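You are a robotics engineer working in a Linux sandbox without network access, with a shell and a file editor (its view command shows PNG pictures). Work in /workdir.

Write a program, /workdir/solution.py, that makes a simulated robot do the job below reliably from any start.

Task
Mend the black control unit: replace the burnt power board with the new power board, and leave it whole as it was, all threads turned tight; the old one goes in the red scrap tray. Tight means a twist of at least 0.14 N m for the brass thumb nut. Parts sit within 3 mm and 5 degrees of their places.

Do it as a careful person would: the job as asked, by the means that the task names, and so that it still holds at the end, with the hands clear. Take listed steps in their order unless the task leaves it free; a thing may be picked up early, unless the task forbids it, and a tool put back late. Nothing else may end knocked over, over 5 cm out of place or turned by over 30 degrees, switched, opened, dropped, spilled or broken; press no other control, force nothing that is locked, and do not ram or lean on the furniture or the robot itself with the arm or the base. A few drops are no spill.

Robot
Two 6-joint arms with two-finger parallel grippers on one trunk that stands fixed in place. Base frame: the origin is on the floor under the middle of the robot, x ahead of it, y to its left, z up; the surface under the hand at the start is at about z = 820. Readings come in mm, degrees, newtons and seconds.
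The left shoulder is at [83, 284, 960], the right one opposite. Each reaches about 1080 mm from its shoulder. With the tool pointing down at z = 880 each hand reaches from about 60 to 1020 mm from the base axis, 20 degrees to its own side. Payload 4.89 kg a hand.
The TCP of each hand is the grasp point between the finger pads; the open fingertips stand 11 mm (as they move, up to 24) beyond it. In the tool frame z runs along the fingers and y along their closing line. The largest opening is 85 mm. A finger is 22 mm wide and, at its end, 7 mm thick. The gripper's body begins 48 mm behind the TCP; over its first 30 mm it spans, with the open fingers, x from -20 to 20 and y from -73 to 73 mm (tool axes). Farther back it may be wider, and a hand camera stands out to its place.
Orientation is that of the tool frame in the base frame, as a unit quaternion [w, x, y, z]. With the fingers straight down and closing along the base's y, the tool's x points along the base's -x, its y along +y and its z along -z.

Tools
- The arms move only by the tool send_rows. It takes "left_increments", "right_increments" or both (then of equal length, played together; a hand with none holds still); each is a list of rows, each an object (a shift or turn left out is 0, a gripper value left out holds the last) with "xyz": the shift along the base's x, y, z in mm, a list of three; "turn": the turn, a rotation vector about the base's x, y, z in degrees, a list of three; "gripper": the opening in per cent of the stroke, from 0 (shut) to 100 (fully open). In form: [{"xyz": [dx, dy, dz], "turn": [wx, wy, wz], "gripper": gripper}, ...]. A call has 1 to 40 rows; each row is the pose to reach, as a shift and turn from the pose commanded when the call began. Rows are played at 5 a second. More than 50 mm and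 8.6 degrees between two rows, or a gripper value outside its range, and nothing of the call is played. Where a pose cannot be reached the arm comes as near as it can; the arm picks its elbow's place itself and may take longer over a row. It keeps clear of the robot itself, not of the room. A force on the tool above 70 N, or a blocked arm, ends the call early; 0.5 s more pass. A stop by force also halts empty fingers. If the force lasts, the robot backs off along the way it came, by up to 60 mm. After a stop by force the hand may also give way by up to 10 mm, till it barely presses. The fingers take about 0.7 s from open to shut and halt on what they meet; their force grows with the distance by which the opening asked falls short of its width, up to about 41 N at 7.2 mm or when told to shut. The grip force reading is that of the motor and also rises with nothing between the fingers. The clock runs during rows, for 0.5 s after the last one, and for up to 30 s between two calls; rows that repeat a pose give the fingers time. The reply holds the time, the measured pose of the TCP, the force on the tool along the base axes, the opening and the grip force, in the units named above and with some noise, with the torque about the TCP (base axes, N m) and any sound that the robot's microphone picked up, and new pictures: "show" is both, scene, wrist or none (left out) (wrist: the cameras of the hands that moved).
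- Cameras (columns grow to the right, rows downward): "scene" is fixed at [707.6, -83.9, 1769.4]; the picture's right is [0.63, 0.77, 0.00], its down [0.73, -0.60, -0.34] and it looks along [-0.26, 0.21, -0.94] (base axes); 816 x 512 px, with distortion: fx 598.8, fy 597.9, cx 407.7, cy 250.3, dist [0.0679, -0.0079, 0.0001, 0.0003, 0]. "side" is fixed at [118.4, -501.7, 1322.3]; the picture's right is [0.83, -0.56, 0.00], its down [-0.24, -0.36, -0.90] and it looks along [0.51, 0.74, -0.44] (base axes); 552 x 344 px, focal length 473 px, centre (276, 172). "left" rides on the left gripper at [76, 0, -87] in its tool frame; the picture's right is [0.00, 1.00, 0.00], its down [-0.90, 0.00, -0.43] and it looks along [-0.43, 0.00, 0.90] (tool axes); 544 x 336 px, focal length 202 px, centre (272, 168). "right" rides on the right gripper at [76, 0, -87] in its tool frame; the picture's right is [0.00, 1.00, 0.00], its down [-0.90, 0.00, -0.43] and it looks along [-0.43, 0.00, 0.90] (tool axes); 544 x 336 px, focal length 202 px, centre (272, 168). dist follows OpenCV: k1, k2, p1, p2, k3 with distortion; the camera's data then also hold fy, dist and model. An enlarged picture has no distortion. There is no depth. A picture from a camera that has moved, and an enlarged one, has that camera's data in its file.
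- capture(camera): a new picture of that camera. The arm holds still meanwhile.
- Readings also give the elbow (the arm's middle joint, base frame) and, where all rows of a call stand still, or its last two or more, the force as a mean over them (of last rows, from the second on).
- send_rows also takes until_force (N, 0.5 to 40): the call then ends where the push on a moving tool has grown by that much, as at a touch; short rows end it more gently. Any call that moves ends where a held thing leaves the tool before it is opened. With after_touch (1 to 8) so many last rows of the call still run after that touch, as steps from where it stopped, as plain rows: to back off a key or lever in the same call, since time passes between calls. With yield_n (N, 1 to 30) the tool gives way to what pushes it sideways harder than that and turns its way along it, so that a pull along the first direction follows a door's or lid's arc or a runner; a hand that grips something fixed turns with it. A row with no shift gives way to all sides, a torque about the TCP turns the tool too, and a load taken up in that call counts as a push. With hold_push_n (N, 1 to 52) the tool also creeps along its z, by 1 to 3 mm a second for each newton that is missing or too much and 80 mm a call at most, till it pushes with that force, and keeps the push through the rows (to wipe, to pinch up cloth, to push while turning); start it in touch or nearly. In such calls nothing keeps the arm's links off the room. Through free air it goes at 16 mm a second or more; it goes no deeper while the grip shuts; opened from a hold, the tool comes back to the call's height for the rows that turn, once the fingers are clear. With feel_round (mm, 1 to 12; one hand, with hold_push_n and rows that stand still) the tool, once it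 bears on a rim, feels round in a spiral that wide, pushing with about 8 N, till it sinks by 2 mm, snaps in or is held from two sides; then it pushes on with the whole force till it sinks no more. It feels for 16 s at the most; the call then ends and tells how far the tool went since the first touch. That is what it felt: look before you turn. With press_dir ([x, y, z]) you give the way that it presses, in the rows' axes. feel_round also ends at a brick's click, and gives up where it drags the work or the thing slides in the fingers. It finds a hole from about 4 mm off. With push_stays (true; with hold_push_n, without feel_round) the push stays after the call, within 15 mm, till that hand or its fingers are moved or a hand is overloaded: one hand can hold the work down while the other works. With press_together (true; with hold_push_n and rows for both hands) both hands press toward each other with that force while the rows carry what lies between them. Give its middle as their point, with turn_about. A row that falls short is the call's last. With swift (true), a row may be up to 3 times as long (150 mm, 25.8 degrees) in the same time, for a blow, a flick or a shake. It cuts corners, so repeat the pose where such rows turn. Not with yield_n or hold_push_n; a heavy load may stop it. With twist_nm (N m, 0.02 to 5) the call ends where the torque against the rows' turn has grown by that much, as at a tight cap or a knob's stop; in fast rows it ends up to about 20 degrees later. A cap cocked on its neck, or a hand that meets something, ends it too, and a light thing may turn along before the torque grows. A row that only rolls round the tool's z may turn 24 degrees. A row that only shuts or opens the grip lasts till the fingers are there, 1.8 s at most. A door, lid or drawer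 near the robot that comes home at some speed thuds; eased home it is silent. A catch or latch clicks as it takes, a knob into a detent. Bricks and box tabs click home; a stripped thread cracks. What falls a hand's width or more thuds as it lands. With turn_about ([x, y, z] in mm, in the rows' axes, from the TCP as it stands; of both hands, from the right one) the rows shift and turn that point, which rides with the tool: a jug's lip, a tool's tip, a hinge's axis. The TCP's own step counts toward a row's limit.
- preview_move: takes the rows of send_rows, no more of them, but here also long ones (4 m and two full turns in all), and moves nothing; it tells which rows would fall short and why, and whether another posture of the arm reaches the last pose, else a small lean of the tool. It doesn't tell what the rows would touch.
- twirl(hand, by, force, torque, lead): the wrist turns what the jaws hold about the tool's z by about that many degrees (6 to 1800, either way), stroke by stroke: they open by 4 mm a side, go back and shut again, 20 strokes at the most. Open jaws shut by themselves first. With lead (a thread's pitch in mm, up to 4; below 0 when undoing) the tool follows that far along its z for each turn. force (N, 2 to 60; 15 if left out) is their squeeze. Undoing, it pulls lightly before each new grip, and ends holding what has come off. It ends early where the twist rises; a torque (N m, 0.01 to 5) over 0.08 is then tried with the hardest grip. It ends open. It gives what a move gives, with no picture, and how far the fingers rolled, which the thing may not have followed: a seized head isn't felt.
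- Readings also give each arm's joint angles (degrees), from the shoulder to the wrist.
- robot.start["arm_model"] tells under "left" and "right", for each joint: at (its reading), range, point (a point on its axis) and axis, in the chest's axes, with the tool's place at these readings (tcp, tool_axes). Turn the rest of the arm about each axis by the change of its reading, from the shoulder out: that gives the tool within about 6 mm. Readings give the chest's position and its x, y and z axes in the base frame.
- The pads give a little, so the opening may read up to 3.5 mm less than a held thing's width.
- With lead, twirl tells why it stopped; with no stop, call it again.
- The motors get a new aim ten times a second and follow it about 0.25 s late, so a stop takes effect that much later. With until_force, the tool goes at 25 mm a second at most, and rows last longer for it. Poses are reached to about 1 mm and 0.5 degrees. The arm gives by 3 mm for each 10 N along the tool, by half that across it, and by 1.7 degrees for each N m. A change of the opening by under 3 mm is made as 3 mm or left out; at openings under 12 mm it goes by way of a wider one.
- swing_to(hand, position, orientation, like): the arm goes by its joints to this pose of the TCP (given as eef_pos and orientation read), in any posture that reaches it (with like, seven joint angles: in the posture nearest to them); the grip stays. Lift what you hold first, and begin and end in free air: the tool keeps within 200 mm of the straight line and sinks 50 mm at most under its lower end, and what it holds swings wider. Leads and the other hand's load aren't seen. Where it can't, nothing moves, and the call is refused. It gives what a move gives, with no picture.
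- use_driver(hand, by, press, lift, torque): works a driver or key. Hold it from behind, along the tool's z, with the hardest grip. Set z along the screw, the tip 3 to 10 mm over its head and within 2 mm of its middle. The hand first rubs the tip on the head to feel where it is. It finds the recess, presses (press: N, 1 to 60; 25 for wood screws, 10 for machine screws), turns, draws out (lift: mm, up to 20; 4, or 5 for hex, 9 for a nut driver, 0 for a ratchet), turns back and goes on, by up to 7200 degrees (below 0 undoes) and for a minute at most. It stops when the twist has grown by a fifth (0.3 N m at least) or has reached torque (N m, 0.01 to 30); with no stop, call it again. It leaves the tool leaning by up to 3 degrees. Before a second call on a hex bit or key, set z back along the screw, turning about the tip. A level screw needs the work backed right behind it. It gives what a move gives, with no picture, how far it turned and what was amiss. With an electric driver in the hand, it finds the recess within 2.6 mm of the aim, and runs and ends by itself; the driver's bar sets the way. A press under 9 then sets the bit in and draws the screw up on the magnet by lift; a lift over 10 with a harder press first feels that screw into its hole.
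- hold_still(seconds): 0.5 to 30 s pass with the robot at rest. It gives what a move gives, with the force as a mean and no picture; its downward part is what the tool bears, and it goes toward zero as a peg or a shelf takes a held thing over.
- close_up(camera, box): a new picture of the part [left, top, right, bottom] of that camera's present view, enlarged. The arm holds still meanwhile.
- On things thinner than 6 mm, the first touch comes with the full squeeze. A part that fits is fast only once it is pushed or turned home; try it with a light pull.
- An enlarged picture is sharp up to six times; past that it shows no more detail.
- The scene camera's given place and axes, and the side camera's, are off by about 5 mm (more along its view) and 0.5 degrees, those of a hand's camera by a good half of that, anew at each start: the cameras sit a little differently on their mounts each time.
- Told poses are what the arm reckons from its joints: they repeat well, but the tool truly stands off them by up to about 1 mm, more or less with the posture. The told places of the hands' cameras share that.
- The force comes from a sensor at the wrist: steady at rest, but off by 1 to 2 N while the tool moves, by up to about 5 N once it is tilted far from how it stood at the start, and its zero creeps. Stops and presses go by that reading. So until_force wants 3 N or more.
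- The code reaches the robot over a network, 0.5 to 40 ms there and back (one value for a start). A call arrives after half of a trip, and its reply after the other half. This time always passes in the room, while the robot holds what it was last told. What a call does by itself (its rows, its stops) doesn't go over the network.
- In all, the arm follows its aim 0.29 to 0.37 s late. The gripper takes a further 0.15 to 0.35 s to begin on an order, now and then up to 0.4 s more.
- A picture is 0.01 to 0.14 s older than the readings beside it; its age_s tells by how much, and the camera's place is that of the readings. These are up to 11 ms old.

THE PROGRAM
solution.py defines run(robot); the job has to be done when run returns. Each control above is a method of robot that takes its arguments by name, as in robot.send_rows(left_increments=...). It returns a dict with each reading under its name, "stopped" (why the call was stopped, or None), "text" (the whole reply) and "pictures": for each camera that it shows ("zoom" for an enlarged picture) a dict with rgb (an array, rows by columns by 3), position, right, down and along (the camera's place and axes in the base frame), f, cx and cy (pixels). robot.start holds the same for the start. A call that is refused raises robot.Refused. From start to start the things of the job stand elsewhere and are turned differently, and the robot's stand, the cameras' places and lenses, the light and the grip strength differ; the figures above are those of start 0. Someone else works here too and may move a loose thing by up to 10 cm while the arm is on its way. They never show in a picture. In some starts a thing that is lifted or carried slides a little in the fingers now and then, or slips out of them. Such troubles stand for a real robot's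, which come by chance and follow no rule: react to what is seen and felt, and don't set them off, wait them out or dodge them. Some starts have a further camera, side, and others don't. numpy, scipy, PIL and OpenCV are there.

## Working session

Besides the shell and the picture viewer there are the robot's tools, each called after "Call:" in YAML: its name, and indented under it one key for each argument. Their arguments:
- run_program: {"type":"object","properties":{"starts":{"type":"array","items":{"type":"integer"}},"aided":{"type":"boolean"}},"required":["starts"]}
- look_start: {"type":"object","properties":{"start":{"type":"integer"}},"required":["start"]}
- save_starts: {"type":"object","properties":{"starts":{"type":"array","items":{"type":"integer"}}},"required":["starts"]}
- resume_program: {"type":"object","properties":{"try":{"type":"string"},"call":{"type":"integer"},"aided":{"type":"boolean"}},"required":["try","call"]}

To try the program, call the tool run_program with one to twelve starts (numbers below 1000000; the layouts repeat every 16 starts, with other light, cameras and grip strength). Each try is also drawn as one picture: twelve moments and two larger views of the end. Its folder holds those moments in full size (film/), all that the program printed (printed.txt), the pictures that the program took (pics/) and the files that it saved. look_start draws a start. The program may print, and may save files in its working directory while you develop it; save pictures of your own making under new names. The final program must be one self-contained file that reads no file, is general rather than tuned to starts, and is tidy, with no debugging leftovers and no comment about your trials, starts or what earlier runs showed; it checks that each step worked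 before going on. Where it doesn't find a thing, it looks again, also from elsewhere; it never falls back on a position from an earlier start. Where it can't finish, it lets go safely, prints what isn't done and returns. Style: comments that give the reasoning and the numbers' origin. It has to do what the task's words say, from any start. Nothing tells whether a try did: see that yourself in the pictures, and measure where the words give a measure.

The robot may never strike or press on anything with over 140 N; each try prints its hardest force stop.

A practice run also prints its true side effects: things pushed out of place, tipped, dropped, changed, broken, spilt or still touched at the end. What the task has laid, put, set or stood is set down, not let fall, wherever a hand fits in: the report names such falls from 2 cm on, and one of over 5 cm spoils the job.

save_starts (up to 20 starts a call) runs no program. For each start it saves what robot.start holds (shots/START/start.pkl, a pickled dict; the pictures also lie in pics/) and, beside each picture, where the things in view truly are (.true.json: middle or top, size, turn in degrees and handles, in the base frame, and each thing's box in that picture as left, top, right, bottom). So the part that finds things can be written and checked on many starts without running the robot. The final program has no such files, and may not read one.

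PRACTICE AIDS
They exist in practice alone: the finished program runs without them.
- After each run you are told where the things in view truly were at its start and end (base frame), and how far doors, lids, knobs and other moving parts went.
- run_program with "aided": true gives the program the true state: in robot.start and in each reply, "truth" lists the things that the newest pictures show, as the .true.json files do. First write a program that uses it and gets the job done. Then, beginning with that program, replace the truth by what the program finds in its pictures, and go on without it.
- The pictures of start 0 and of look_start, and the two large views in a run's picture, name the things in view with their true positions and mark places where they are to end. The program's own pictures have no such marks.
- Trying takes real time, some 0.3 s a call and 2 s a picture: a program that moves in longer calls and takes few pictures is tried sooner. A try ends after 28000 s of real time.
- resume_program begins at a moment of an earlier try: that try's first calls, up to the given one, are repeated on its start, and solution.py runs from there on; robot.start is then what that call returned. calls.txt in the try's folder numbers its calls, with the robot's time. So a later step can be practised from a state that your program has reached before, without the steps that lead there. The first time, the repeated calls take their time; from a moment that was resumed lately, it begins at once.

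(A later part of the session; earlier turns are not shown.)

```bash
cd /workdir; wc -l dev/src/*; cat dev/src/00_head.py dev/src/10_geometry.py dev/src/20_parts.py
```

```text
   11 dev/src/00_head.py
   55 dev/src/10_geometry.py
  105 dev/src/20_parts.py
  208 dev/src/30_vision.py
  141 dev/src/40_arm.py
  205 dev/src/50_eyes.py
  199 dev/src/60_handling.py
  168 dev/src/70_repair.py
 1092 total
import itertools
from dataclasses import dataclass

import cv2
import numpy as np
from numpy.linalg import inv, norm
from scipy.ndimage import gaussian_filter1d
from scipy.optimize import least_squares
from scipy.spatial.transform import Rotation


# ----------------------------------------------------------------------------
# Poses: 4 x 4 matrices in the base frame, in mm and degrees.
# ----------------------------------------------------------------------------

UP = np.array([0.0, 0.0, 1.0])


def pose(xyz=(0, 0, 0), turn=(0, 0, 0)):
    """The pose with this shift and this rotation vector."""
    T = np.eye(4)
    T[:3, :3] = Rotation.from_rotvec(turn, degrees=True).as_matrix()
    T[:3, 3] = xyz
    return T


def flat(x, y, z, yaw=0.0):
    """The pose of a thing that lies level."""
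    return pose((x, y, z), (0, 0, yaw))


def lifted(T, height):
    return pose((0, 0, height)) @ T


def apply(T, points):
    return np.asarray(points, float) @ T[:3, :3].T + T[:3, 3]


def turn_of(T):
    return Rotation.from_matrix(T[:3, :3]).as_rotvec(degrees=True)


def yaw_of(T):
    return np.degrees(np.arctan2(T[1, 0], T[0, 0]))


def tilt_of(T):
    return np.degrees(np.arccos(np.clip(T[2, 2], -1, 1)))


def levelled(T):
    return flat(*T[:3, 3], yaw_of(T))


def apart(A, B):
    """Distance and angle between two poses."""
    return norm(A[:3, 3] - B[:3, 3]), norm(turn_of(inv(A) @ B))


def wrap(angle):
    return (angle + 180) % 360 - 180


def heading(angle):
    return np.array([np.cos(np.radians(angle)), np.sin(np.radians(angle)), 0.0])


# ----------------------------------------------------------------------------
# The parts. All sizes are those of the parts themselves, as measured. A part's
# frame lies in the middle of its underside, with x along its length and z up.
# ----------------------------------------------------------------------------

# Weights on log R, G, B that make a face stand out from what surrounds it.
# Steps in these logs do not change with exposure or colour cast.
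CUES = {
    'white': (0.33, 0.33, 0.33), 'dark': (-0.8, -0.2, 0.0),
    'green': (-1.0, 1.3, -0.3), 'blue': (-1.0, 0.0, 1.0),
    'red': (1.0, -1.0, 0.0), 'brass': (0.5, 1.0, -0.5),
}


def box_edge(half, z, cue, at=(0, 0), foot=None, flare=0.0, corner=2.0, step=3.5):
    """Points round a rectangle, a row each: place, foot, outward normal, cue.

    The foot is the edge below it, which forms the outline when seen from that side.
    On the long sides it stands out by flare.
    """
    rows = []
    for axis, side in itertools.product((0, 1), (-1, 1)):
        run = half[1 - axis] - corner
        for s in np.linspace(-run, run, int(2 * run / step) + 2):
            p, n = np.array([*at, z], float), np.zeros(3)
            p[axis] += side * half[axis]
            p[1 - axis] += s
            n[axis] = side
            rows.append([*p, *(p + axis * flare * n)[:2], z if foot is None else foot,
                         *n, *CUES[cue]])
    return np.array(rows)


def round_edge(radius, z, cue, places=((0, 0),), foot=None, count=12):
    """The same for discs or, with a negative radius, holes."""
    rows = []
    for at, angle in itertools.product(places, np.arange(count) * 360 / count):
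        n = heading(angle)
        p = np.array([*at, z]) + radius * n
        rows.append([*p, *p[:2], z if foot is None else foot, *n, *CUES[cue]])
    return np.array(rows)


@dataclass(eq=False)
class Shape:
    half: tuple             # half its length and width
    height: float
    face: float             # height of the face that paint describes
    paint: list             # for the search: colour, weight, half size, middle; later ones cover
    edges: np.ndarray       # for the fit
    tall: bool = False      # its side walls may hide its outline
    grip_z: float = 0.0     # TCP height at which the fingertips end 3 mm over the face beside the grip
    grip_width: float = 0.0


STUDS = ((52, 0), (-52, 0))         # the threaded studs, which also guide logic board and lid
PINS = ((34, -21), (-34, -21))      # the power board's locating pins
STUD_TIP, PIN_TIP, RIM = 60.0, 13.0, 44.0

LABEL = box_edge((35.2, 11.1), 6.6, 'white', at=(0, -27), step=2.5)
LID_PAINT = [('table', 0.25, (80, 57), (0, 0)), ('dark', 0.0, (69, 47), (0, 0)),
             ('dark', 0.25, (63, 40), (0, 0)), ('dark', 0.25, (63, 11), (0, -27)),
             ('dark', 0.0, (39, 14), (0, -27)), ('white', 0.3, (34, 10), (0, -27))]
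LID = Shape((65, 42), 19, 6, LID_PAINT, np.r_[LABEL, box_edge((65, 42), 6, 'dark', foot=3)],
            grip_z=33, grip_width=20.5)
# The case's cooling fins stand out by 3 mm, just under the rim.
UNIT = Shape((65, 42), 64, 47, LID_PAINT + [('brass', 0.2, (13, 13), stud) for stud in STUDS],
             np.r_[LABEL + np.r_[0, 0, 41, 0, 0, 41, np.zeros(6)],
                   box_edge((65, 42), 47, 'dark', foot=37.7, flare=3, corner=11)],
             tall=True, grip_z=74, grip_width=20.5)
CASE = Shape((65, 42), 60, 43,
             [('table', 0.4, (80, 60), (0, 0)), ('dark', 0.0, (69, 48), (0, 0)),
              ('dark', 0.7, (64, 41), (0, 0)), ('table', -1.0, (52, 26), (0, 0))],
             np.r_[box_edge((65, 42), 42.6, 'dark', foot=37.7, flare=3, corner=11),
                   round_edge(1.6, STUD_TIP + 0.2, 'white', STUDS)], tall=True)
LOGIC = Shape((59, 30), 15, 1.7,
              [('blue', -0.6, (68, 39), (0, 0)), ('blue', 1.1, (58, 29), (0, 0)),
               ('blue', -0.3, (12, 8), (0, 0))],
              np.r_[box_edge((59, 30), 1.7, 'blue', foot=0.5),
                    round_edge(-3.2, 1.7, 'blue', STUDS, foot=0.5),
                    box_edge((12.85, 8.85), 13.8, 'brass', foot=1.7)],
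              grip_z=28.7, grip_width=18)
# Holes on one side and capacitors on the other tell which way round a power board lies.
POWER_MARKS = np.r_[round_edge(-2.7, 4, 'green', PINS),
                    round_edge(4.9, 20.3, 'white', ((33.2, 16.1), (-33.2, 16.1)))]
POWER_EDGES = np.r_[box_edge((42, 29), 4, 'green', foot=2.5, step=3), POWER_MARKS,
                    box_edge((21, 4.85), 20.6, 'white', corner=1)]
POWER_PAINT = [('green', -0.6, (51, 38), (0, 0)), ('green', 1.1, (41, 28), (0, 0)),
               ('green', 0.0, (22, 11), (0, 0))]
POWER = Shape((42, 29), 22, 4, POWER_PAINT, POWER_EDGES, grip_z=31.5, grip_width=19)
BURNT = Shape((42, 29), 22, 4, POWER_PAINT + [('green', -0.4, (19, 20), (7, 0))], POWER_EDGES,
              grip_z=31.5, grip_width=19)
NUT = Shape((10, 10), 17, 15, [('brass', -0.6, (19, 19), (0, 0)), ('brass', 0.0, (13, 13), (0, 0)),
                               ('brass', 1.0, (8, 8), (0, 0))],
            np.r_[round_edge(10.05, 17, 'brass', count=32), round_edge(-3.1, 17, 'brass', count=16)],
            grip_z=31, grip_width=20.4)
TRAY = Shape((67.5, 50), 22, 21, [('red', -0.6, (78, 60), (0, 0)), ('red', 1.0, (66, 49), (0, 0))],
             box_edge((67.5, 50), 21, 'red', corner=12), tall=True)
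TRAY_FLOOR = 4.0

# Where the parts sit in the case.
POWER_SEAT, LOGIC_SEAT, LID_SEAT = pose((0, 0, 4)), pose((0, 0, 27.6)), pose((0, 0, 41))
NUT_SEATS = [pose((*stud, 47)) for stud in STUDS]
```

```bash
cd /workdir; cat dev/src/30_vision.py dev/src/40_arm.py
```

```text
# ----------------------------------------------------------------------------
# Seeing: colours find a part roughly, its edges then give its pose.
# ----------------------------------------------------------------------------

class View:
    """An undistorted picture and the pose of the camera that took it."""

    def __init__(self, picture, mount=np.eye(4)):
        self.rgb = np.asarray(picture['rgb'], np.float32)
        self.f = picture['f']
        self.centre = np.array([picture['cx'], picture['cy']]) - 0.5    # counted from a pixel's middle
        self.told = np.eye(4)
        axes = np.array([picture[key] for key in ('right', 'down', 'along')]).T
        self.told[:3, :3] = Rotation.from_matrix(axes).as_matrix()
        self.told[:3, 3] = picture['position']
        self.mount = mount      # how the camera really sits, against its told pose

    def project(self, points, mount=None):
        """Pixels of base-frame points, and the size of a pixel there in mm."""
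        camera = self.told @ (self.mount if mount is None else mount)
        local = (np.asarray(points) - camera[:3, 3]) @ camera[:3, :3]
        pixel = np.maximum(local[..., 2], 1.0) / self.f
        return self.centre + local[..., :2] / pixel[..., None], pixel

    def holds(self, uv, margin=1):
        size = np.array(self.rgb.shape[1::-1])
        return np.all((uv >= margin) & (uv <= size - 1 - margin), axis=-1)

    def sample(self, uv):
        uv = uv.astype(np.float32)
        return cv2.remap(self.rgb, uv[..., 0], uv[..., 1], cv2.INTER_LINEAR,
                         borderMode=cv2.BORDER_REPLICATE)

    def colours(self, grid):
        """For each colour, how well (0 to 1) the points of a grid show it.

        Colours are judged against the tan table top, which takes out exposure and colour cast.
        """
        def tones(rgb):
            r, g, b = np.moveaxis(np.log(cv2.GaussianBlur(rgb, (0, 0), 0.7) + 8), -1, 0)
            return np.array([(r + g + b) / 3, r - g, g - b])

        def ramp(value, zero, one):
            return np.clip((value - zero) / (one - zero), 0, 1)

        all_over = tones(self.rgb)
        tan = (all_over[0] > 4) & (abs(all_over[1] - 0.3) < 0.18) & (abs(all_over[2] - 0.35) < 0.22)
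        table = np.median(all_over[:, tan], axis=1) if tan.mean() > 0.02 else [4.95, 0.22, 0.29]
        uv = self.project(grid)[0]
        light, red, yellow = tones(self.sample(uv)) - np.reshape(table, (3, 1, 1))
        # The table is redder than grey by 0.22 and yellower by 0.29.
        grey = ramp(np.hypot(red + 0.22, yellow + 0.29), 0.26, 0.16)
        maps = {
            'table': ramp(np.hypot(red, yellow), 0.19, 0.09) * ramp(abs(light + 0.2), 0.72, 0.52),
            'dark': grey * ramp(light, 0.15, -0.1),
            'white': grey * ramp(light, 0.0, 0.25),
            'green': ramp(red, -0.27, -0.4) * ramp(yellow, -0.3, -0.2),
            'blue': ramp(yellow, -0.42, -0.55) * ramp(red, -0.2, -0.3),
            'red': ramp(red, 0.2, 0.35) * ramp(yellow, 0.05, -0.05),
            'brass': ramp(yellow, 0.08, 0.22) * ramp(abs(red), 0.4, 0.25),
        }
        return {name: (value * self.holds(uv)).astype(np.float32) for name, value in maps.items()}


def level_grid(middle, radius, z, cell):
    steps = np.arange(-radius, radius + 1, cell)
    x, y = np.meshgrid(middle[0] + steps, middle[1] + steps)
    return np.stack([x, y, np.full_like(x, z)], axis=-1)


def seek(view, shape, middle, radius, z):
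    """Likely poses, best first, of a part that lies level at height z: (score, pose) pairs."""
    cell = 1.5 if shape is NUT else 3.0
    grid = level_grid(middle, radius + shape.half[0], z + shape.face, cell)
    maps = view.colours(grid)
    around = level_grid((0, 0), cell * np.ceil(norm(shape.paint[0][2]) / cell), 0, cell)
    yaws = [0] if shape is NUT else range(0, 360, 8)
    scores = []
    for yaw in yaws:
        local = apply(flat(0, 0, 0, -yaw), around)[..., :2]
        owner = np.full(local.shape[:2], -1)
        for i, (_, _, half, at) in enumerate(shape.paint):
            owner[np.all(abs(local - at) <= half, axis=-1)] = i
        kernels = {}
        for i, (colour, weight, _, _) in enumerate(shape.paint):
            kernels[colour] = kernels.get(colour, 0) + weight * (owner == i) / np.sum(owner == i)
        scores.append(sum(cv2.filter2D(maps[colour], -1, kernel, borderType=cv2.BORDER_CONSTANT)
                          for colour, kernel in kernels.items()))
    best, turn = np.max(scores, axis=0), np.argmax(scores, axis=0)
    found = []
    while len(found) < 3 and best.max() > 0.3:
        at = np.unravel_index(best.argmax(), best.shape)
        found.append((best[at], flat(*grid[at][:2], z, yaws[turn[at]])))
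        best[norm(grid - grid[at], axis=-1) < 1.6 * shape.half[1]] = 0
    return found


def match_edges(view, edges, T, reach):
    """Seek each edge point of a part at T in the picture, up to reach mm across its edge.

    Returns the points (part frame), where they were found, the edges' normals in the
    picture, which points are in view and which were found.
    """
    top, foot, outward, cue = (edges[:, i:i + 3] for i in (0, 3, 6, 9))
    uv, pixel = view.project(apply(T, top))
    along = view.project(apply(T, top + np.cross(UP, outward)))[0] - uv
    along /= norm(along, axis=1, keepdims=True) + 1e-9
    across = along[:, ::-1] * (-1, 1)
    foot_uv = view.project(apply(T, foot))[0]
    use_foot = np.sum((foot_uv - uv) * across, axis=1, keepdims=True) > 0
    points, uv = np.where(use_foot, foot, top), np.where(use_foot, foot_uv, uv)
    shown = view.holds(uv, margin=4)

    span = max(reach / np.median(pixel), 2.0)
    step = max(0.5, span / 30)
    offsets = np.arange(-np.ceil(span / step) - 6, np.ceil(span / step) + 7) * step
    line = uv[:, None] + offsets[None, :, None] * across[:, None]
    colour = np.mean([view.sample(line + k * along[:, None]) for k in (-1.2, 0, 1.2)], axis=0)
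    # The 8 grey levels added keep the grain of black faces from counting as an edge.
    level = np.einsum('nkc,nc->nk', np.log(colour + 8), cue)
    fall = -5 * gaussian_filter1d(level, 2.0, axis=1, order=1)      # about the step's height
    peak = (fall >= np.roll(fall, 1, 1)) & (fall >= np.roll(fall, -1, 1)) & (abs(offsets) <= span)
    merit = peak * np.sqrt(np.maximum(fall, 0)) * np.exp(-0.35 * (offsets / span) ** 2)
    best = np.argmax(merit, axis=1)
    found = shown & ((fall * peak)[np.arange(len(edges)), best] > 0.15)
    # Logs pull an edge toward its dark side, so its place is taken from the plain colours.
    change = np.sum(gaussian_filter1d(colour, 1.0, axis=1, order=1) ** 2, axis=2)
    weight = (change + 1e-6) * (abs(np.arange(len(offsets)) - best[:, None]) <= 4)
    place = uv + (weight @ offsets / weight.sum(axis=1))[:, None] * across
    return points, place, across, shown, found


def edge_misfit(view, matched, T, mount=None):
    """How far, in pixels, each point that was found lies off its edge."""
    points, place, across, _, found = matched
    return found * np.sum((view.project(apply(T, points), mount)[0] - place) * across, axis=1)


def clear_edges(view, shape, T):
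    """The edges of a part, less those of its outline behind which its own wall shows."""
    if not shape.tall:
        return shape.edges
    place, outward = shape.edges[:, :3], shape.edges[:, 6:9]
    outline = np.any(abs(place[:, :2]) >= shape.half, axis=1)
    facing = np.sum((apply(inv(T), view.told[:3, 3]) - place) * outward, axis=1) > -3
    return shape.edges[~(outline & facing)]


def agreement(view, edges, T):
    """The share of a part's edge points that the picture bears out.

    It is the lesser of two shares, along and across the part, because a part
    that has shifted lengthwise still bears out its long sides.
    """
    matched = match_edges(view, edges, T, 1.0)
    shown, found = matched[3:]
    tolerance = max(1.5, 0.4 / view.project(T[:3, 3])[1])
    good = found & (abs(edge_misfit(view, matched, T)) < tolerance)
    weight = edges[:, 6:8] ** 2
    return np.min(good @ weight / np.maximum(shown @ weight, weight.sum(axis=0) / 2 + 1))


def fit(views, shape, guess, slack, reach, calibrate=False):
    """Move a part's pose until its edges lie on those in the pictures; returns pose and agreement.

    slack: how far the guess may be off along and about the part's axes (mm, degrees).
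    reach: how far from the guess edges are sought at first (mm).
    With calibrate, the mount of the views' camera is fitted too.
    """
    # The mount's slack is the stated error of a hand's camera.
    slack = np.array([*slack, *([3, 3, 3, 0.4, 0.4, 0.4] if calibrate else [])], float)
    edges = [clear_edges(view, shape, guess) for view in views]
    x = np.zeros(len(slack))

    def unpack(x):
        d = x * slack
        return guess @ pose(d[:3], d[3:6]), pose(d[6:9], d[9:]) if calibrate else None

    def misfit(x):
        T, mount = unpack(x)
        return np.concatenate([edge_misfit(v, m, T, mount) for v, m in zip(views, matches)])

    for reach in np.r_[np.geomspace(reach, 1.0, 4), 1.0]:
        T = unpack(x)[0]
        matches = [match_edges(v, e, T, reach) for v, e in zip(views, edges)]
        # Ever narrower weights let go of points that fell on fingers, shadows or other things.
        widest = max(1.0, 0.5 * reach / views[0].project(T[:3, 3])[1])
        for width in np.geomspace(widest, max(0.7, widest / 4), 4):
            weight = 1 / (1 + (misfit(x) / width) ** 2) / width
            x = least_squares(lambda x: np.r_[misfit(x) * weight, x], x, method='lm', max_nfev=40).x
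        if calibrate:
            for view in views:
                view.mount = unpack(x)[1]
    T = unpack(x)[0]
    return T, np.mean([agreement(v, e, T) for v, e in zip(views, edges)])


def clearance(view, grid):
    """For each point of a grid on the table, how far (mm) bare table top reaches round it."""
    uv, pixel = view.project(grid)
    cell = grid[0, 1, 0] - grid[0, 0, 0]
    # Seen coarsely or at a flat angle, a small thing such as a fuse would be missed.
    rise = view.told[2, 3] - grid[..., 2]
    sharp = pixel * norm(grid - view.told[:3, 3], axis=-1) / np.maximum(rise, 1) < 3.5
    bare = sharp & (view.colours(grid)['table'] > 0.6)
    return cell * cv2.distanceTransform(np.pad(bare, 1).astype(np.uint8), cv2.DIST_L2, 5)[1:-1, 1:-1]


# ----------------------------------------------------------------------------
# Moving.
# ----------------------------------------------------------------------------

DOWN = pose(turn=(0, 180, 0))       # fingers straight down, the camera toward -x
OPEN = 85.0                         # largest opening
FINGERTIP = 24.0                    # how far nearly shut fingers reach beyond the TCP
WRIST_TURN = 166.0                  # the wrist's last joint ends at 175 degrees either way


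class GiveUp(Exception):
    """The job cannot go on; the message says why."""


class Arm:
    """One arm with its hand and camera. Poses are those of the tool."""

    def __init__(self, robot, name, readings):
        self.robot, self.name, self.readings = robot, name, readings
        self.side = 1 if name == 'right' else -1
        self.base = np.add(robot.start['chest position'], robot.start['arm_model'][name]['point'][0])
        self.aim = self.tool        # the commanded pose, from which rows count
        self.lens = inv(self.tool) @ View(robot.start['pictures'][name]).told
        self.mount = np.eye(4)

    def read(self, key):
        return np.array(self.readings[f'{self.name}_{key}'], float)

    @property
    def tool(self):
        w, x, y, z = self.read('orientation')
        return pose(self.read('eef_pos'), Rotation.from_quat([x, y, z, w]).as_rotvec(degrees=True))

    def bearing(self, point):
        """Direction of the plane that the arm bends in, which passes 134 mm outside its wrist."""
        x, y = point[:2] - self.base[:2]
        return np.degrees(np.arctan2(y, x) - self.side * np.arcsin(134 / max(np.hypot(x, y), 135)))

    def split(self, T):
        """A pose as x, y, z, lean about x and y, and the wrist's turn from its middle."""
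        axis = np.cross(-UP, T[:3, 2])
        lean = axis / (norm(axis) + 1e-12) * (180 - tilt_of(T))
        yaw = yaw_of(pose(turn=-lean) @ T @ DOWN)
        return np.r_[T[:3, 3], lean[:2], wrap(yaw - self.bearing(T[:3, 3]))]

    def join(self, values):
        point, lean, turn = values[:3], values[3:5], values[5]
        return pose(point, (*lean, 0)) @ flat(0, 0, 0, turn + self.bearing(point)) @ DOWN

    def upright(self, point, turn=0.0):
        return self.join(np.r_[point, 0, 0, turn])

    def joints(self, T):
        """Where elbow, the three wrist joints and the TCP are at T, or None if it is out of reach.

        The link lengths are those of arm_model; 8 mm of the full stretch are kept in hand.
        """
        third = T[:3, 3] - 242 * T[:3, 2]
        inward = heading(self.bearing(third) + 90 * self.side)
        link = self.side * np.cross(T[:3, 2], inward)
        second = third - 100 * link / norm(link)
        first = second - 134 * inward
        line = first - self.base
        length = norm(line)
        if not 200 < length < 425 + 392 - 8 or abs(self.split(T)[5]) > WRIST_TURN + 2:
            return None
        part = (length ** 2 + 425 ** 2 - 392 ** 2) / (2 * length)
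        over = self.side * np.cross(line, inward) * np.sqrt(425 ** 2 - part ** 2)
        return np.array([self.base + (line * part + over) / length, first, second, third, T[:3, 3]])

    def reaches(self, *poses):
        return all(self.joints(T) is not None for T in poses)

    def path(self, start, end, step=45.0, roll=22.0):
        """Poses on the straight way to end that keep the wrist within its range."""
        a, b = self.split(start), self.split(end)
        spin = b[5] + self.bearing(b[:3]) - a[5] - self.bearing(a[:3])
        count = max(1, norm(b[:3] - a[:3]) / step, abs(spin) / roll + norm(b[3:5] - a[3:5]) / 8)
        return [self.join(values) for values in np.linspace(a, b, int(np.ceil(count)) + 1)[1:]]

    def play(self, steps, **options):
        """Send poses, each with an opening in mm or None, as one call; returns its reply."""
        rows = []
        for T, opening in steps:
            rows.append({'xyz': (T - self.aim)[:3, 3].tolist(),
                         'turn': turn_of(T @ inv(self.aim)).tolist()})
            if opening is not None:
                rows[-1]['gripper'] = 100 * opening / OPEN
        reply = self.robot.send_rows(**{f'{self.name}_increments': rows}, **options)
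        self.readings.update(reply)
        self.aim = self.tool if reply['stopped'] or 'hold_push_n' in options else steps[-1][0]
        return reply

    def move(self, T, opening=None, step=45.0):
        """A move through free air; the last pose is repeated so that the arm has come to rest."""
        for _ in range(3):
            # swift only lets the wrist roll at its usual speed while the hand travels.
            steps = [(P, opening) for P in self.path(self.aim, T, step) + [T]]
            reply = self.play(steps[:40], swift=True)
            distance, angle = apart(self.tool, T)
            if reply['stopped'] and 'held thing' not in reply['stopped']:
                break
            if distance < 2.5 and angle < 1.5:
                return
            self.aim = self.tool
        raise GiveUp(f'the {self.name} arm did not get where it was sent ({reply["stopped"]})')

    def settle(self, T):
        """Move to T and take out what the arm's friction and earlier stops have left over."""
        self.move(T)
        for _ in range(2):
            distance, angle = apart(self.tool, T)
            if distance < 0.25 and angle < 0.2:
                break
            self.aim = self.tool
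            self.move(T)

    def feel(self, T, gently, force=4.0):
        """Move to T until something is touched, the last gently mm at 10 mm/s; tells if so.

        A stop takes a third of a second, in which the push grows by 3 N for each mm.
        """
        share = min(1.0, gently / (apart(self.aim, T)[0] + 1e-9))
        near = self.join(share * self.split(self.aim) + (1 - share) * self.split(T))
        poses = self.path(self.aim, near, 5, 8) + self.path(near, T, 2, 8)
        return bool(self.play([(P, None) for P in poses + [T]], until_force=force)['stopped'])

    def set_fingers(self, opening):
        self.play([(self.aim, opening), (self.aim, None)])

    def holds(self, shape):
        """The opening may read 3.5 mm less than what it holds, and more if that lies askew."""
        return -4.0 < self.read('gripper_width') - shape.grip_width < 3.5


def gap(a, b):
    """Least distance between two chains of points, such as two arms' joints."""
    a, b = (np.linspace(chain[:-1], chain[1:], 12).reshape(-1, 3) for chain in (a, b))
    return norm(a[:, None] - b, axis=-1).min()
```

```bash
cd /workdir; cat dev/src/50_eyes.py dev/src/60_handling.py
```

```text
# ----------------------------------------------------------------------------
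# Keeping track of the things on the bench.
# ----------------------------------------------------------------------------

TRANSIT = 112.0         # TCP over the table at which a held part clears the unit's nuts by 15 mm
SURE = 0.5              # agreement from which a fit counts; fingers and tall parts hide the rest
LEVEL_SLACK = (5, 5, 0.2, 0.05, 0.05, 5)    # a part that lies flat on a known support
FREE_SLACK = (5, 5, 6, 5, 5, 5)             # one that may lie on anything
HELD_SLACK = (4, 1.5, 2, 1, 4, 1)           # the pads let a part slide and tip only in their plane


@dataclass(eq=False)
class Thing:
    name: str
    shape: Shape
    at: np.ndarray = None       # its pose when last seen


class Bench:
    """The robot, the things of the job and the ways to find them."""

    def __init__(self, robot):
        self.robot = robot
        readings = dict(robot.start)
        self.arms = {name: Arm(robot, name, readings) for name in ('right', 'left')}
        self.hand, self.helper = self.arms.values()     # the one that works, the one that holds
        self.fixed_cameras = [name for name in ('scene', 'side') if name in robot.start['pictures']]
        self.level = 820.0      # the stated height of the table, until it has been measured
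        self.case = Thing('control unit', UNIT)
        self.new = Thing('new power board', POWER)
        self.tray = Thing('scrap tray', TRAY)
        self.lid = Thing('lid', LID)
        self.logic = Thing('logic board', LOGIC)
        self.burnt = Thing('burnt power board', BURNT)
        self.nuts = [Thing('first thumb nut', NUT), Thing('second thumb nut', NUT)]
        self.things = [self.case, self.new, self.tray, self.lid, self.logic, self.burnt, *self.nuts]
        self.grid = level_grid((650, 0), 600, self.level, 3.0)
        self.room = np.zeros(self.grid.shape[:2])       # the bare table round each grid point

    def hover(self, T, height=TRANSIT):
        return lifted(T, max(0.0, self.level + height - T[2, 3]))

    def rest_pose(self, arm):
        """High in front of its own shoulder, an arm is out of the other's way and of the cameras'."""
        return arm.upright(arm.base + (340, 0, 210))

    def rise(self, arm):
        if arm.aim[2, 3] < self.level + TRANSIT - 3:
            arm.move(self.hover(arm.aim), step=25)

    def rest(self, arm):
        if apart(arm.aim, self.rest_pose(arm))[0] > 10:
            self.rise(arm)
            arm.move(self.rest_pose(arm))

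    def travel(self, arm, T, opening=None):
        """Bring a hand over T, above all things, with the other arm out of the way."""
        self.rest(self.helper if arm is self.hand else self.hand)
        self.rise(arm)
        arm.move(self.hover(T), opening)

    def view(self, camera, shape=None, T=None, margin=12):
        """A new picture: a close-up of a part at T, or all that the camera sees. None if T is out of it."""
        frame = View(self.robot.start['pictures'][camera])
        if camera in self.arms:
            arm = self.arms[camera]
            frame.told, frame.mount = arm.tool @ arm.lens, arm.mount
        size = np.array(frame.rgb.shape[1::-1])
        low, high = np.zeros(2), size
        if shape:
            x, y = np.add(shape.half, margin)
            corners = list(itertools.product((-x, x), (-y, y), (shape.face, shape.height)))
            uv = frame.project(apply(T, corners))[0]
            middle = (uv.min(axis=0) + uv.max(axis=0)) / 2
            if not frame.holds(middle):
                return None
            half = np.maximum(uv.max(axis=0) - middle, size / 12)    # sharp up to six times
            low, high = np.maximum(middle - half, 0), np.minimum(middle + half, size)
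        reply = self.robot.close_up(camera=camera, box=[int(edge) for edge in (*low, *high)])
        return View(reply['pictures']['zoom'], frame.mount)

    def confirm(self, camera, thing, guess=None):
        """Look closely for a thing at a guess, or where it was; if it is there, note its pose."""
        guess = thing.at if guess is None else guess
        view = self.view(camera, thing.shape, guess)
        if view is None:
            return False
        # Of the two ways round, the last known one holds unless the other fits clearly better.
        turned = guess @ flat(0, 0, 0, 180)
        if thing.at is not None and apart(turned, thing.at)[1] < apart(guess, thing.at)[1]:
            guess, turned = turned, guess
        for slack in (LEVEL_SLACK, FREE_SLACK):
            T, score = fit([view], thing.shape, guess, slack, 6)
            if thing.shape in (POWER, BURNT):
                other, other_score = fit([view], thing.shape, T @ flat(0, 0, 0, 180), slack, 3)
                if other_score > score + 0.05:
                    T, score = other, other_score
            if score > SURE + (0.1 if slack is LEVEL_SLACK else 0):
                thing.at = T
                return True
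        return False

    def sight(self, camera, thing, radius):
        """Seek a thing in a camera's whole view, within radius of where it was."""
        view = self.view(camera)
        if thing.at is None:
            middle, heights = (700, 0), [self.level]
        else:
            # A part that slipped may lie on the table, in the case or on its rim.
            middle, heights = thing.at[:2, 3], [thing.at[2, 3]]
            if thing not in (self.case, self.tray):
                heights += [z for z in self.level + np.array([0, 22, RIM]) if abs(z - heights[0]) > 6]
        twins = [other.at for other in self.things if other is not thing and other.at is not None
                 and other.shape.half == thing.shape.half and thing.shape in (NUT, POWER, BURNT)]
        guesses = sum((seek(view, thing.shape, middle, radius, z) for z in heights), [])
        guesses = [T for _, T in sorted(guesses, key=lambda guess: -guess[0])
                   if all(norm((T - twin)[:2, 3]) > thing.shape.half[1] * 1.5 for twin in twins)]
        for guess in guesses[:4]:
            # Colours do not tell which way round the open case and the logic board lie.
            if thing.shape in (CASE, LOGIC) and apart(guess, thing.at)[1] > 90:
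                guess = guess @ flat(0, 0, 0, 180)
            if self.confirm(camera, thing, guess):
                return True
        return False

    def search(self, thing):
        """Seek a thing with every camera and from several places."""
        if any(self.sight(camera, thing, 500) for camera in self.fixed_cameras):
            return
        places = [(550, -200), (750, -150), (650, 50), (450, 50)]
        if thing.at is not None:
            places.insert(0, thing.at[:2, 3])
        for place in places:
            for turn in (0, 110, -110):
                self.travel(self.hand, self.lookout(place, turn), OPEN)
                if self.sight(self.hand.name, thing, 500):
                    return
        self.rest(self.hand)
        if not any(self.sight(camera, thing, 500) for camera in self.fixed_cameras):
            raise GiveUp(f'the {thing.name} is nowhere to be seen')

    def lookout(self, place, turn, height=210):
        """A pose high over a place, or as near to that as the hand reaches."""
        point = np.r_[place[:2], self.level + height]
        while not self.hand.reaches(self.hand.upright(point, turn)):
            way = self.hand.base + (500, 0, 0) - point
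            point[:2] += 10 * way[:2] / norm(way[:2])
        return self.hand.upright(point, turn)

    def find(self, thing, vantage):
        """Make sure of a thing's pose from close by; vantage gives the arm and its pose for that.

        Things may have been moved or have fallen, so this ends only when the thing
        is seen where the hand was sent for it.
        """
        for _ in range(5):
            arm, T = vantage()
            self.travel(arm, T, OPEN)
            expected = thing.at
            if not (self.confirm(arm.name, thing) or self.sight(arm.name, thing, 130)):
                self.search(thing)
            elif max(apart(expected, thing.at)) < 12:
                return
        raise GiveUp(f'the {thing.name} cannot be seen clearly')

    def survey(self):
        """Find the things, chart the bare table and calibrate the working hand's camera."""
        self.rest(self.helper)
        for thing in (self.case, self.new, self.tray):
            self.search(thing)
        hand, case = self.hand, self.case
        # From near the unit, its size in the picture gives the table's height within a few mm.
        self.find(case, lambda: (hand, self.lookout(case.at[:, 3], -120)))
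        views = []
        for height, turn in ((210, -120), (210, 0), (210, 120),
                             (TRANSIT, 120), (TRANSIT, 0), (TRANSIT, -120)):
            self.travel(hand, self.lookout(case.at[:, 3], turn, height))
            views.append(self.view(hand.name, UNIT, case.at))
            if height > TRANSIT:
                self.room = np.maximum(self.room, clearance(self.view(hand.name), self.grid))
        # Only the true mount makes the unit stand at one place in all these views.
        case.at, score = fit(views, UNIT, flat(*case.at[:2, 3], self.level, yaw_of(case.at)),
                             LEVEL_SLACK, 8, calibrate=True)
        if score < SURE:
            raise GiveUp('the hand camera could not be calibrated')
        hand.mount = views[0].mount
        self.room = np.maximum(self.room, clearance(self.view('scene'), self.grid))

    def spots(self, thing):
        """Poses on bare table for a thing, the handiest first."""
        radius = max(norm(thing.shape.half), 35)    # a nut needs room for the fingers
        room = self.room.copy()
        for other in self.things:
            if other is not thing and other.at is not None:
                distance = norm(self.grid[..., :2] - other.at[:2, 3], axis=-1)
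                room = np.minimum(room, distance - max(norm(other.shape.half), 25))
        # Near the unit, but gladly a little farther if that is well away from edges and clutter.
        cost = norm(self.grid - self.case.at[:3, 3], axis=-1) - 1.5 * np.minimum(self.room, 110)
        cost[room < radius + 10] = np.inf
        while np.isfinite(cost.min()):
            point = self.grid[np.unravel_index(cost.argmin(), cost.shape)]
            cost[norm(self.grid - point, axis=-1) < 20] = np.inf
            yield [flat(*point[:2], self.level, yaw) for yaw in range(0, 360, 20)]


# ----------------------------------------------------------------------------
# Picking up, carrying and putting down.
# ----------------------------------------------------------------------------

class Slipped(Exception):
    """A part is not, or no longer, in the fingers."""


def grip_pose(shape, turn=0.0, lean=0.0):
    """The tool's pose in the frame of a part that it holds.

    It leans about the fingers' closing line, through the middle of their rounded ends;
    a positive lean brings the camera up.
    """
    height = shape.grip_z - 13 + 5 * abs(np.sin(np.radians(lean)))
    return flat(0, 0, height, turn) @ pose(turn=(0, lean, 0)) @ pose((0, 0, 13)) @ DOWN


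@dataclass
class Plan:
    arm: Arm
    grip: np.ndarray
    goal: np.ndarray


class Handling(Bench):

    def plan(self, thing, start, goals, exact=False):
        """How to bring a thing from start to one of the goals, or None.

        Exact work is done upright by the calibrated hand. Otherwise a far place is reached
        by the other arm or by leaning: up to 25 degrees with the camera low, beyond which
        it would no longer clear the unit, and up to 30 between the studs.
        """
        leans = [0] if exact else [0, 12, -12, 20, -20, 25, -25, 30]
        if not exact and norm((start - self.case.at)[:2, 3]) > 60:
            leans.append(40)
        turns = range(0, 360, 30) if thing.shape is NUT else (0, 180)
        for lean, arm in itertools.product(leans, [self.hand] if exact else [self.hand, self.helper]):
            options = []
            for grip in (grip_pose(thing.shape, turn, lean) for turn in turns):
                if not arm.reaches(start @ grip, self.hover(start @ grip)):
                    continue
                now, first = arm.split(arm.aim)[5], arm.split(start @ grip)[5]
                for goal in goals:
                    last = arm.split(goal @ grip)[5]
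                    # Little rolling, and well within the wrist's range.
                    cost = abs(first - now) + abs(last - first) + 10 * max(0, abs(last) - 150)
                    options.append((cost, Plan(arm, grip, goal)))
            for _, plan in sorted(options, key=lambda option: option[0]):
                if arm.reaches(plan.goal @ plan.grip, self.hover(plan.goal @ plan.grip)):
                    return plan
        return None

    def parking(self, thing, then=None, exact=True):
        """A plan that takes a thing to bare table, from where it can go on to the goals then."""
        for goals in itertools.islice(self.spots(thing), 80):
            if then is not None:
                goals = [goal for goal in goals if self.plan(thing, goal, then, exact)]
            elif not self.hand.reaches(self.hover(self.hand.upright(goals[0][:3, 3]), TRANSIT + 15)):
                continue
            plan = goals and self.plan(thing, thing.at, goals)
            if plan:
                return plan
        raise GiveUp(f'there is no bare place within reach for the {thing.name}')

    def grasp(self, arm, thing, grip):
        """Close the fingers on a thing that has just been found."""
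        T = thing.at @ grip
        # 6 mm of room on either side; a nut's neighbours, the lid's fins, allow no more.
        width = thing.shape.grip_width if abs(grip[1, 1]) > 0.5 or thing.shape is NUT else 26
        arm.move(self.hover(T), width + 11.5)
        above = lifted(T, 18)       # the fingertips are still over the thing's top
        if arm.aim[2, 3] > above[2, 3] + 3:
            arm.feel(above, 0)
        if arm.feel(T, 8) or apart(arm.tool, T)[0] > 3:
            self.rise(arm)
            raise Slipped(f'something was in the way of the fingers at the {thing.name}')
        self.unloaded = arm.read('force')[2]
        arm.set_fingers(0)
        self.held = (arm, thing)
        self.grip = inv(thing.at) @ arm.tool
        self.check_hold()

    def check_hold(self):
        """Every part's grip is 18 to 26 mm wide; the reading may be 3.5 mm under that."""
        arm, thing = self.held
        if not 14 < arm.read('gripper_width') < 30:
            self.held = None
            if arm.aim[2, 3] < self.level + TRANSIT - 3:
                arm.set_fingers(max(32, arm.read('gripper_width') + 6))
            self.rise(arm)
            raise Slipped(f'the {thing.name} is not in the fingers')
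        thing.at = arm.tool @ inv(self.grip)

    def lift(self):
        """Draw the held part straight up, slowly while studs or pins still guide it."""
        arm, thing = self.held
        arm.move(lifted(arm.aim, min(35, self.level + TRANSIT - arm.aim[2, 3])), step=6)
        self.check_hold()
        self.rise(arm)
        self.check_hold()

    def carry(self, T):
        """Bring the hand over T; if the part falls on the way, its pose tells where to look for it."""
        arm, thing = self.held
        try:
            self.travel(arm, T)
        finally:
            self.check_hold()

    def regard(self):
        """Measure how the held part sits in the fingers now: it may have slid."""
        arm, thing = self.held
        view = self.view(arm.name, thing.shape, arm.tool @ inv(self.grip))
        tool = view.told @ inv(arm.lens)
        guess = tool @ inv(self.grip)
        # The pads' plane, to which the slack refers, is the tool's x and z.
        slack = np.r_[abs(self.grip[:3, :3]) @ HELD_SLACK[:3], abs(self.grip[:3, :3]) @ HELD_SLACK[3:]]
        for reach in (4, 10):
            T, score = fit([view], thing.shape, guess, slack, reach)
            if score > 0.3:         # the fingers hide up to half of it
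                self.grip = inv(T) @ tool
                return True
        return False

    def lower(self, goal, entry):
        """Lower the held part onto goal, slowly from entry mm over it; returns how high it stopped."""
        arm, thing = self.held
        T = goal @ self.grip
        start = lifted(T, min(entry + 5, self.level + TRANSIT - T[2, 3]))
        arm.move(self.hover(T))
        if arm.aim[2, 3] > start[2, 3] + 12 and arm.feel(lifted(start, 4), 0):
            return (arm.tool - T)[2, 3]
        arm.settle(start)
        arm.feel(lifted(T, -4), entry + 9)
        self.check_hold()
        return (arm.tool - T)[2, 3]

    def release(self):
        arm, thing = self.held
        thing.at = arm.tool @ inv(self.grip)
        arm.set_fingers(arm.read('gripper_width') + 12)
        self.held = None
        self.rise(arm)

    def set_down(self, plan):
        """Set the held part down on the table or in the tray."""
        arm, thing = self.held
        self.carry(plan.goal @ plan.grip)
        self.regard()
        height = self.lower(plan.goal, 3)
        if abs(height) > 5:
            self.rise(arm)
            raise GiveUp(f'the {thing.name} could not be set down')
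        self.release()
        thing.at = plan.goal
        self.find(thing, lambda: (arm, arm.aim))

    def fetch(self, thing, planner):
        """Find a thing, plan its way and pick it up; returns the plan."""
        plans = []

        def vantage():
            plans.append(planner())
            return plans[-1].arm, thing.at @ plans[-1].grip

        self.find(thing, vantage)
        self.grasp(plans[-1].arm, thing, plans[-1].grip)
        self.lift()
        return plans[-1]

    def retry(self, step, *arguments):
        """Do a step again, from finding its part on, if that part got away."""
        for attempt in range(5):
            try:
                return step(*arguments)
            except Slipped as slip:
                print(f'Trying again: {slip}.')
                reason = slip
        raise GiveUp(reason)

    def park(self, thing):
        self.set_down(self.fetch(thing, lambda: self.parking(thing)))

    def take(self, thing, goals, exact):
        """Pick a thing up so that it can be brought to one of the goals; returns the plan.

        If no single grip serves both places, it is first set down nearer.
        """
        for _ in range(3):
            plan = self.fetch(thing, lambda: self.plan(thing, thing.at, goals, exact)
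                              or self.parking(thing, goals, exact))
            if any(plan.goal is goal for goal in goals):
                return plan
            self.set_down(plan)
        raise GiveUp(f'the {thing.name} cannot be brought to its place')
```

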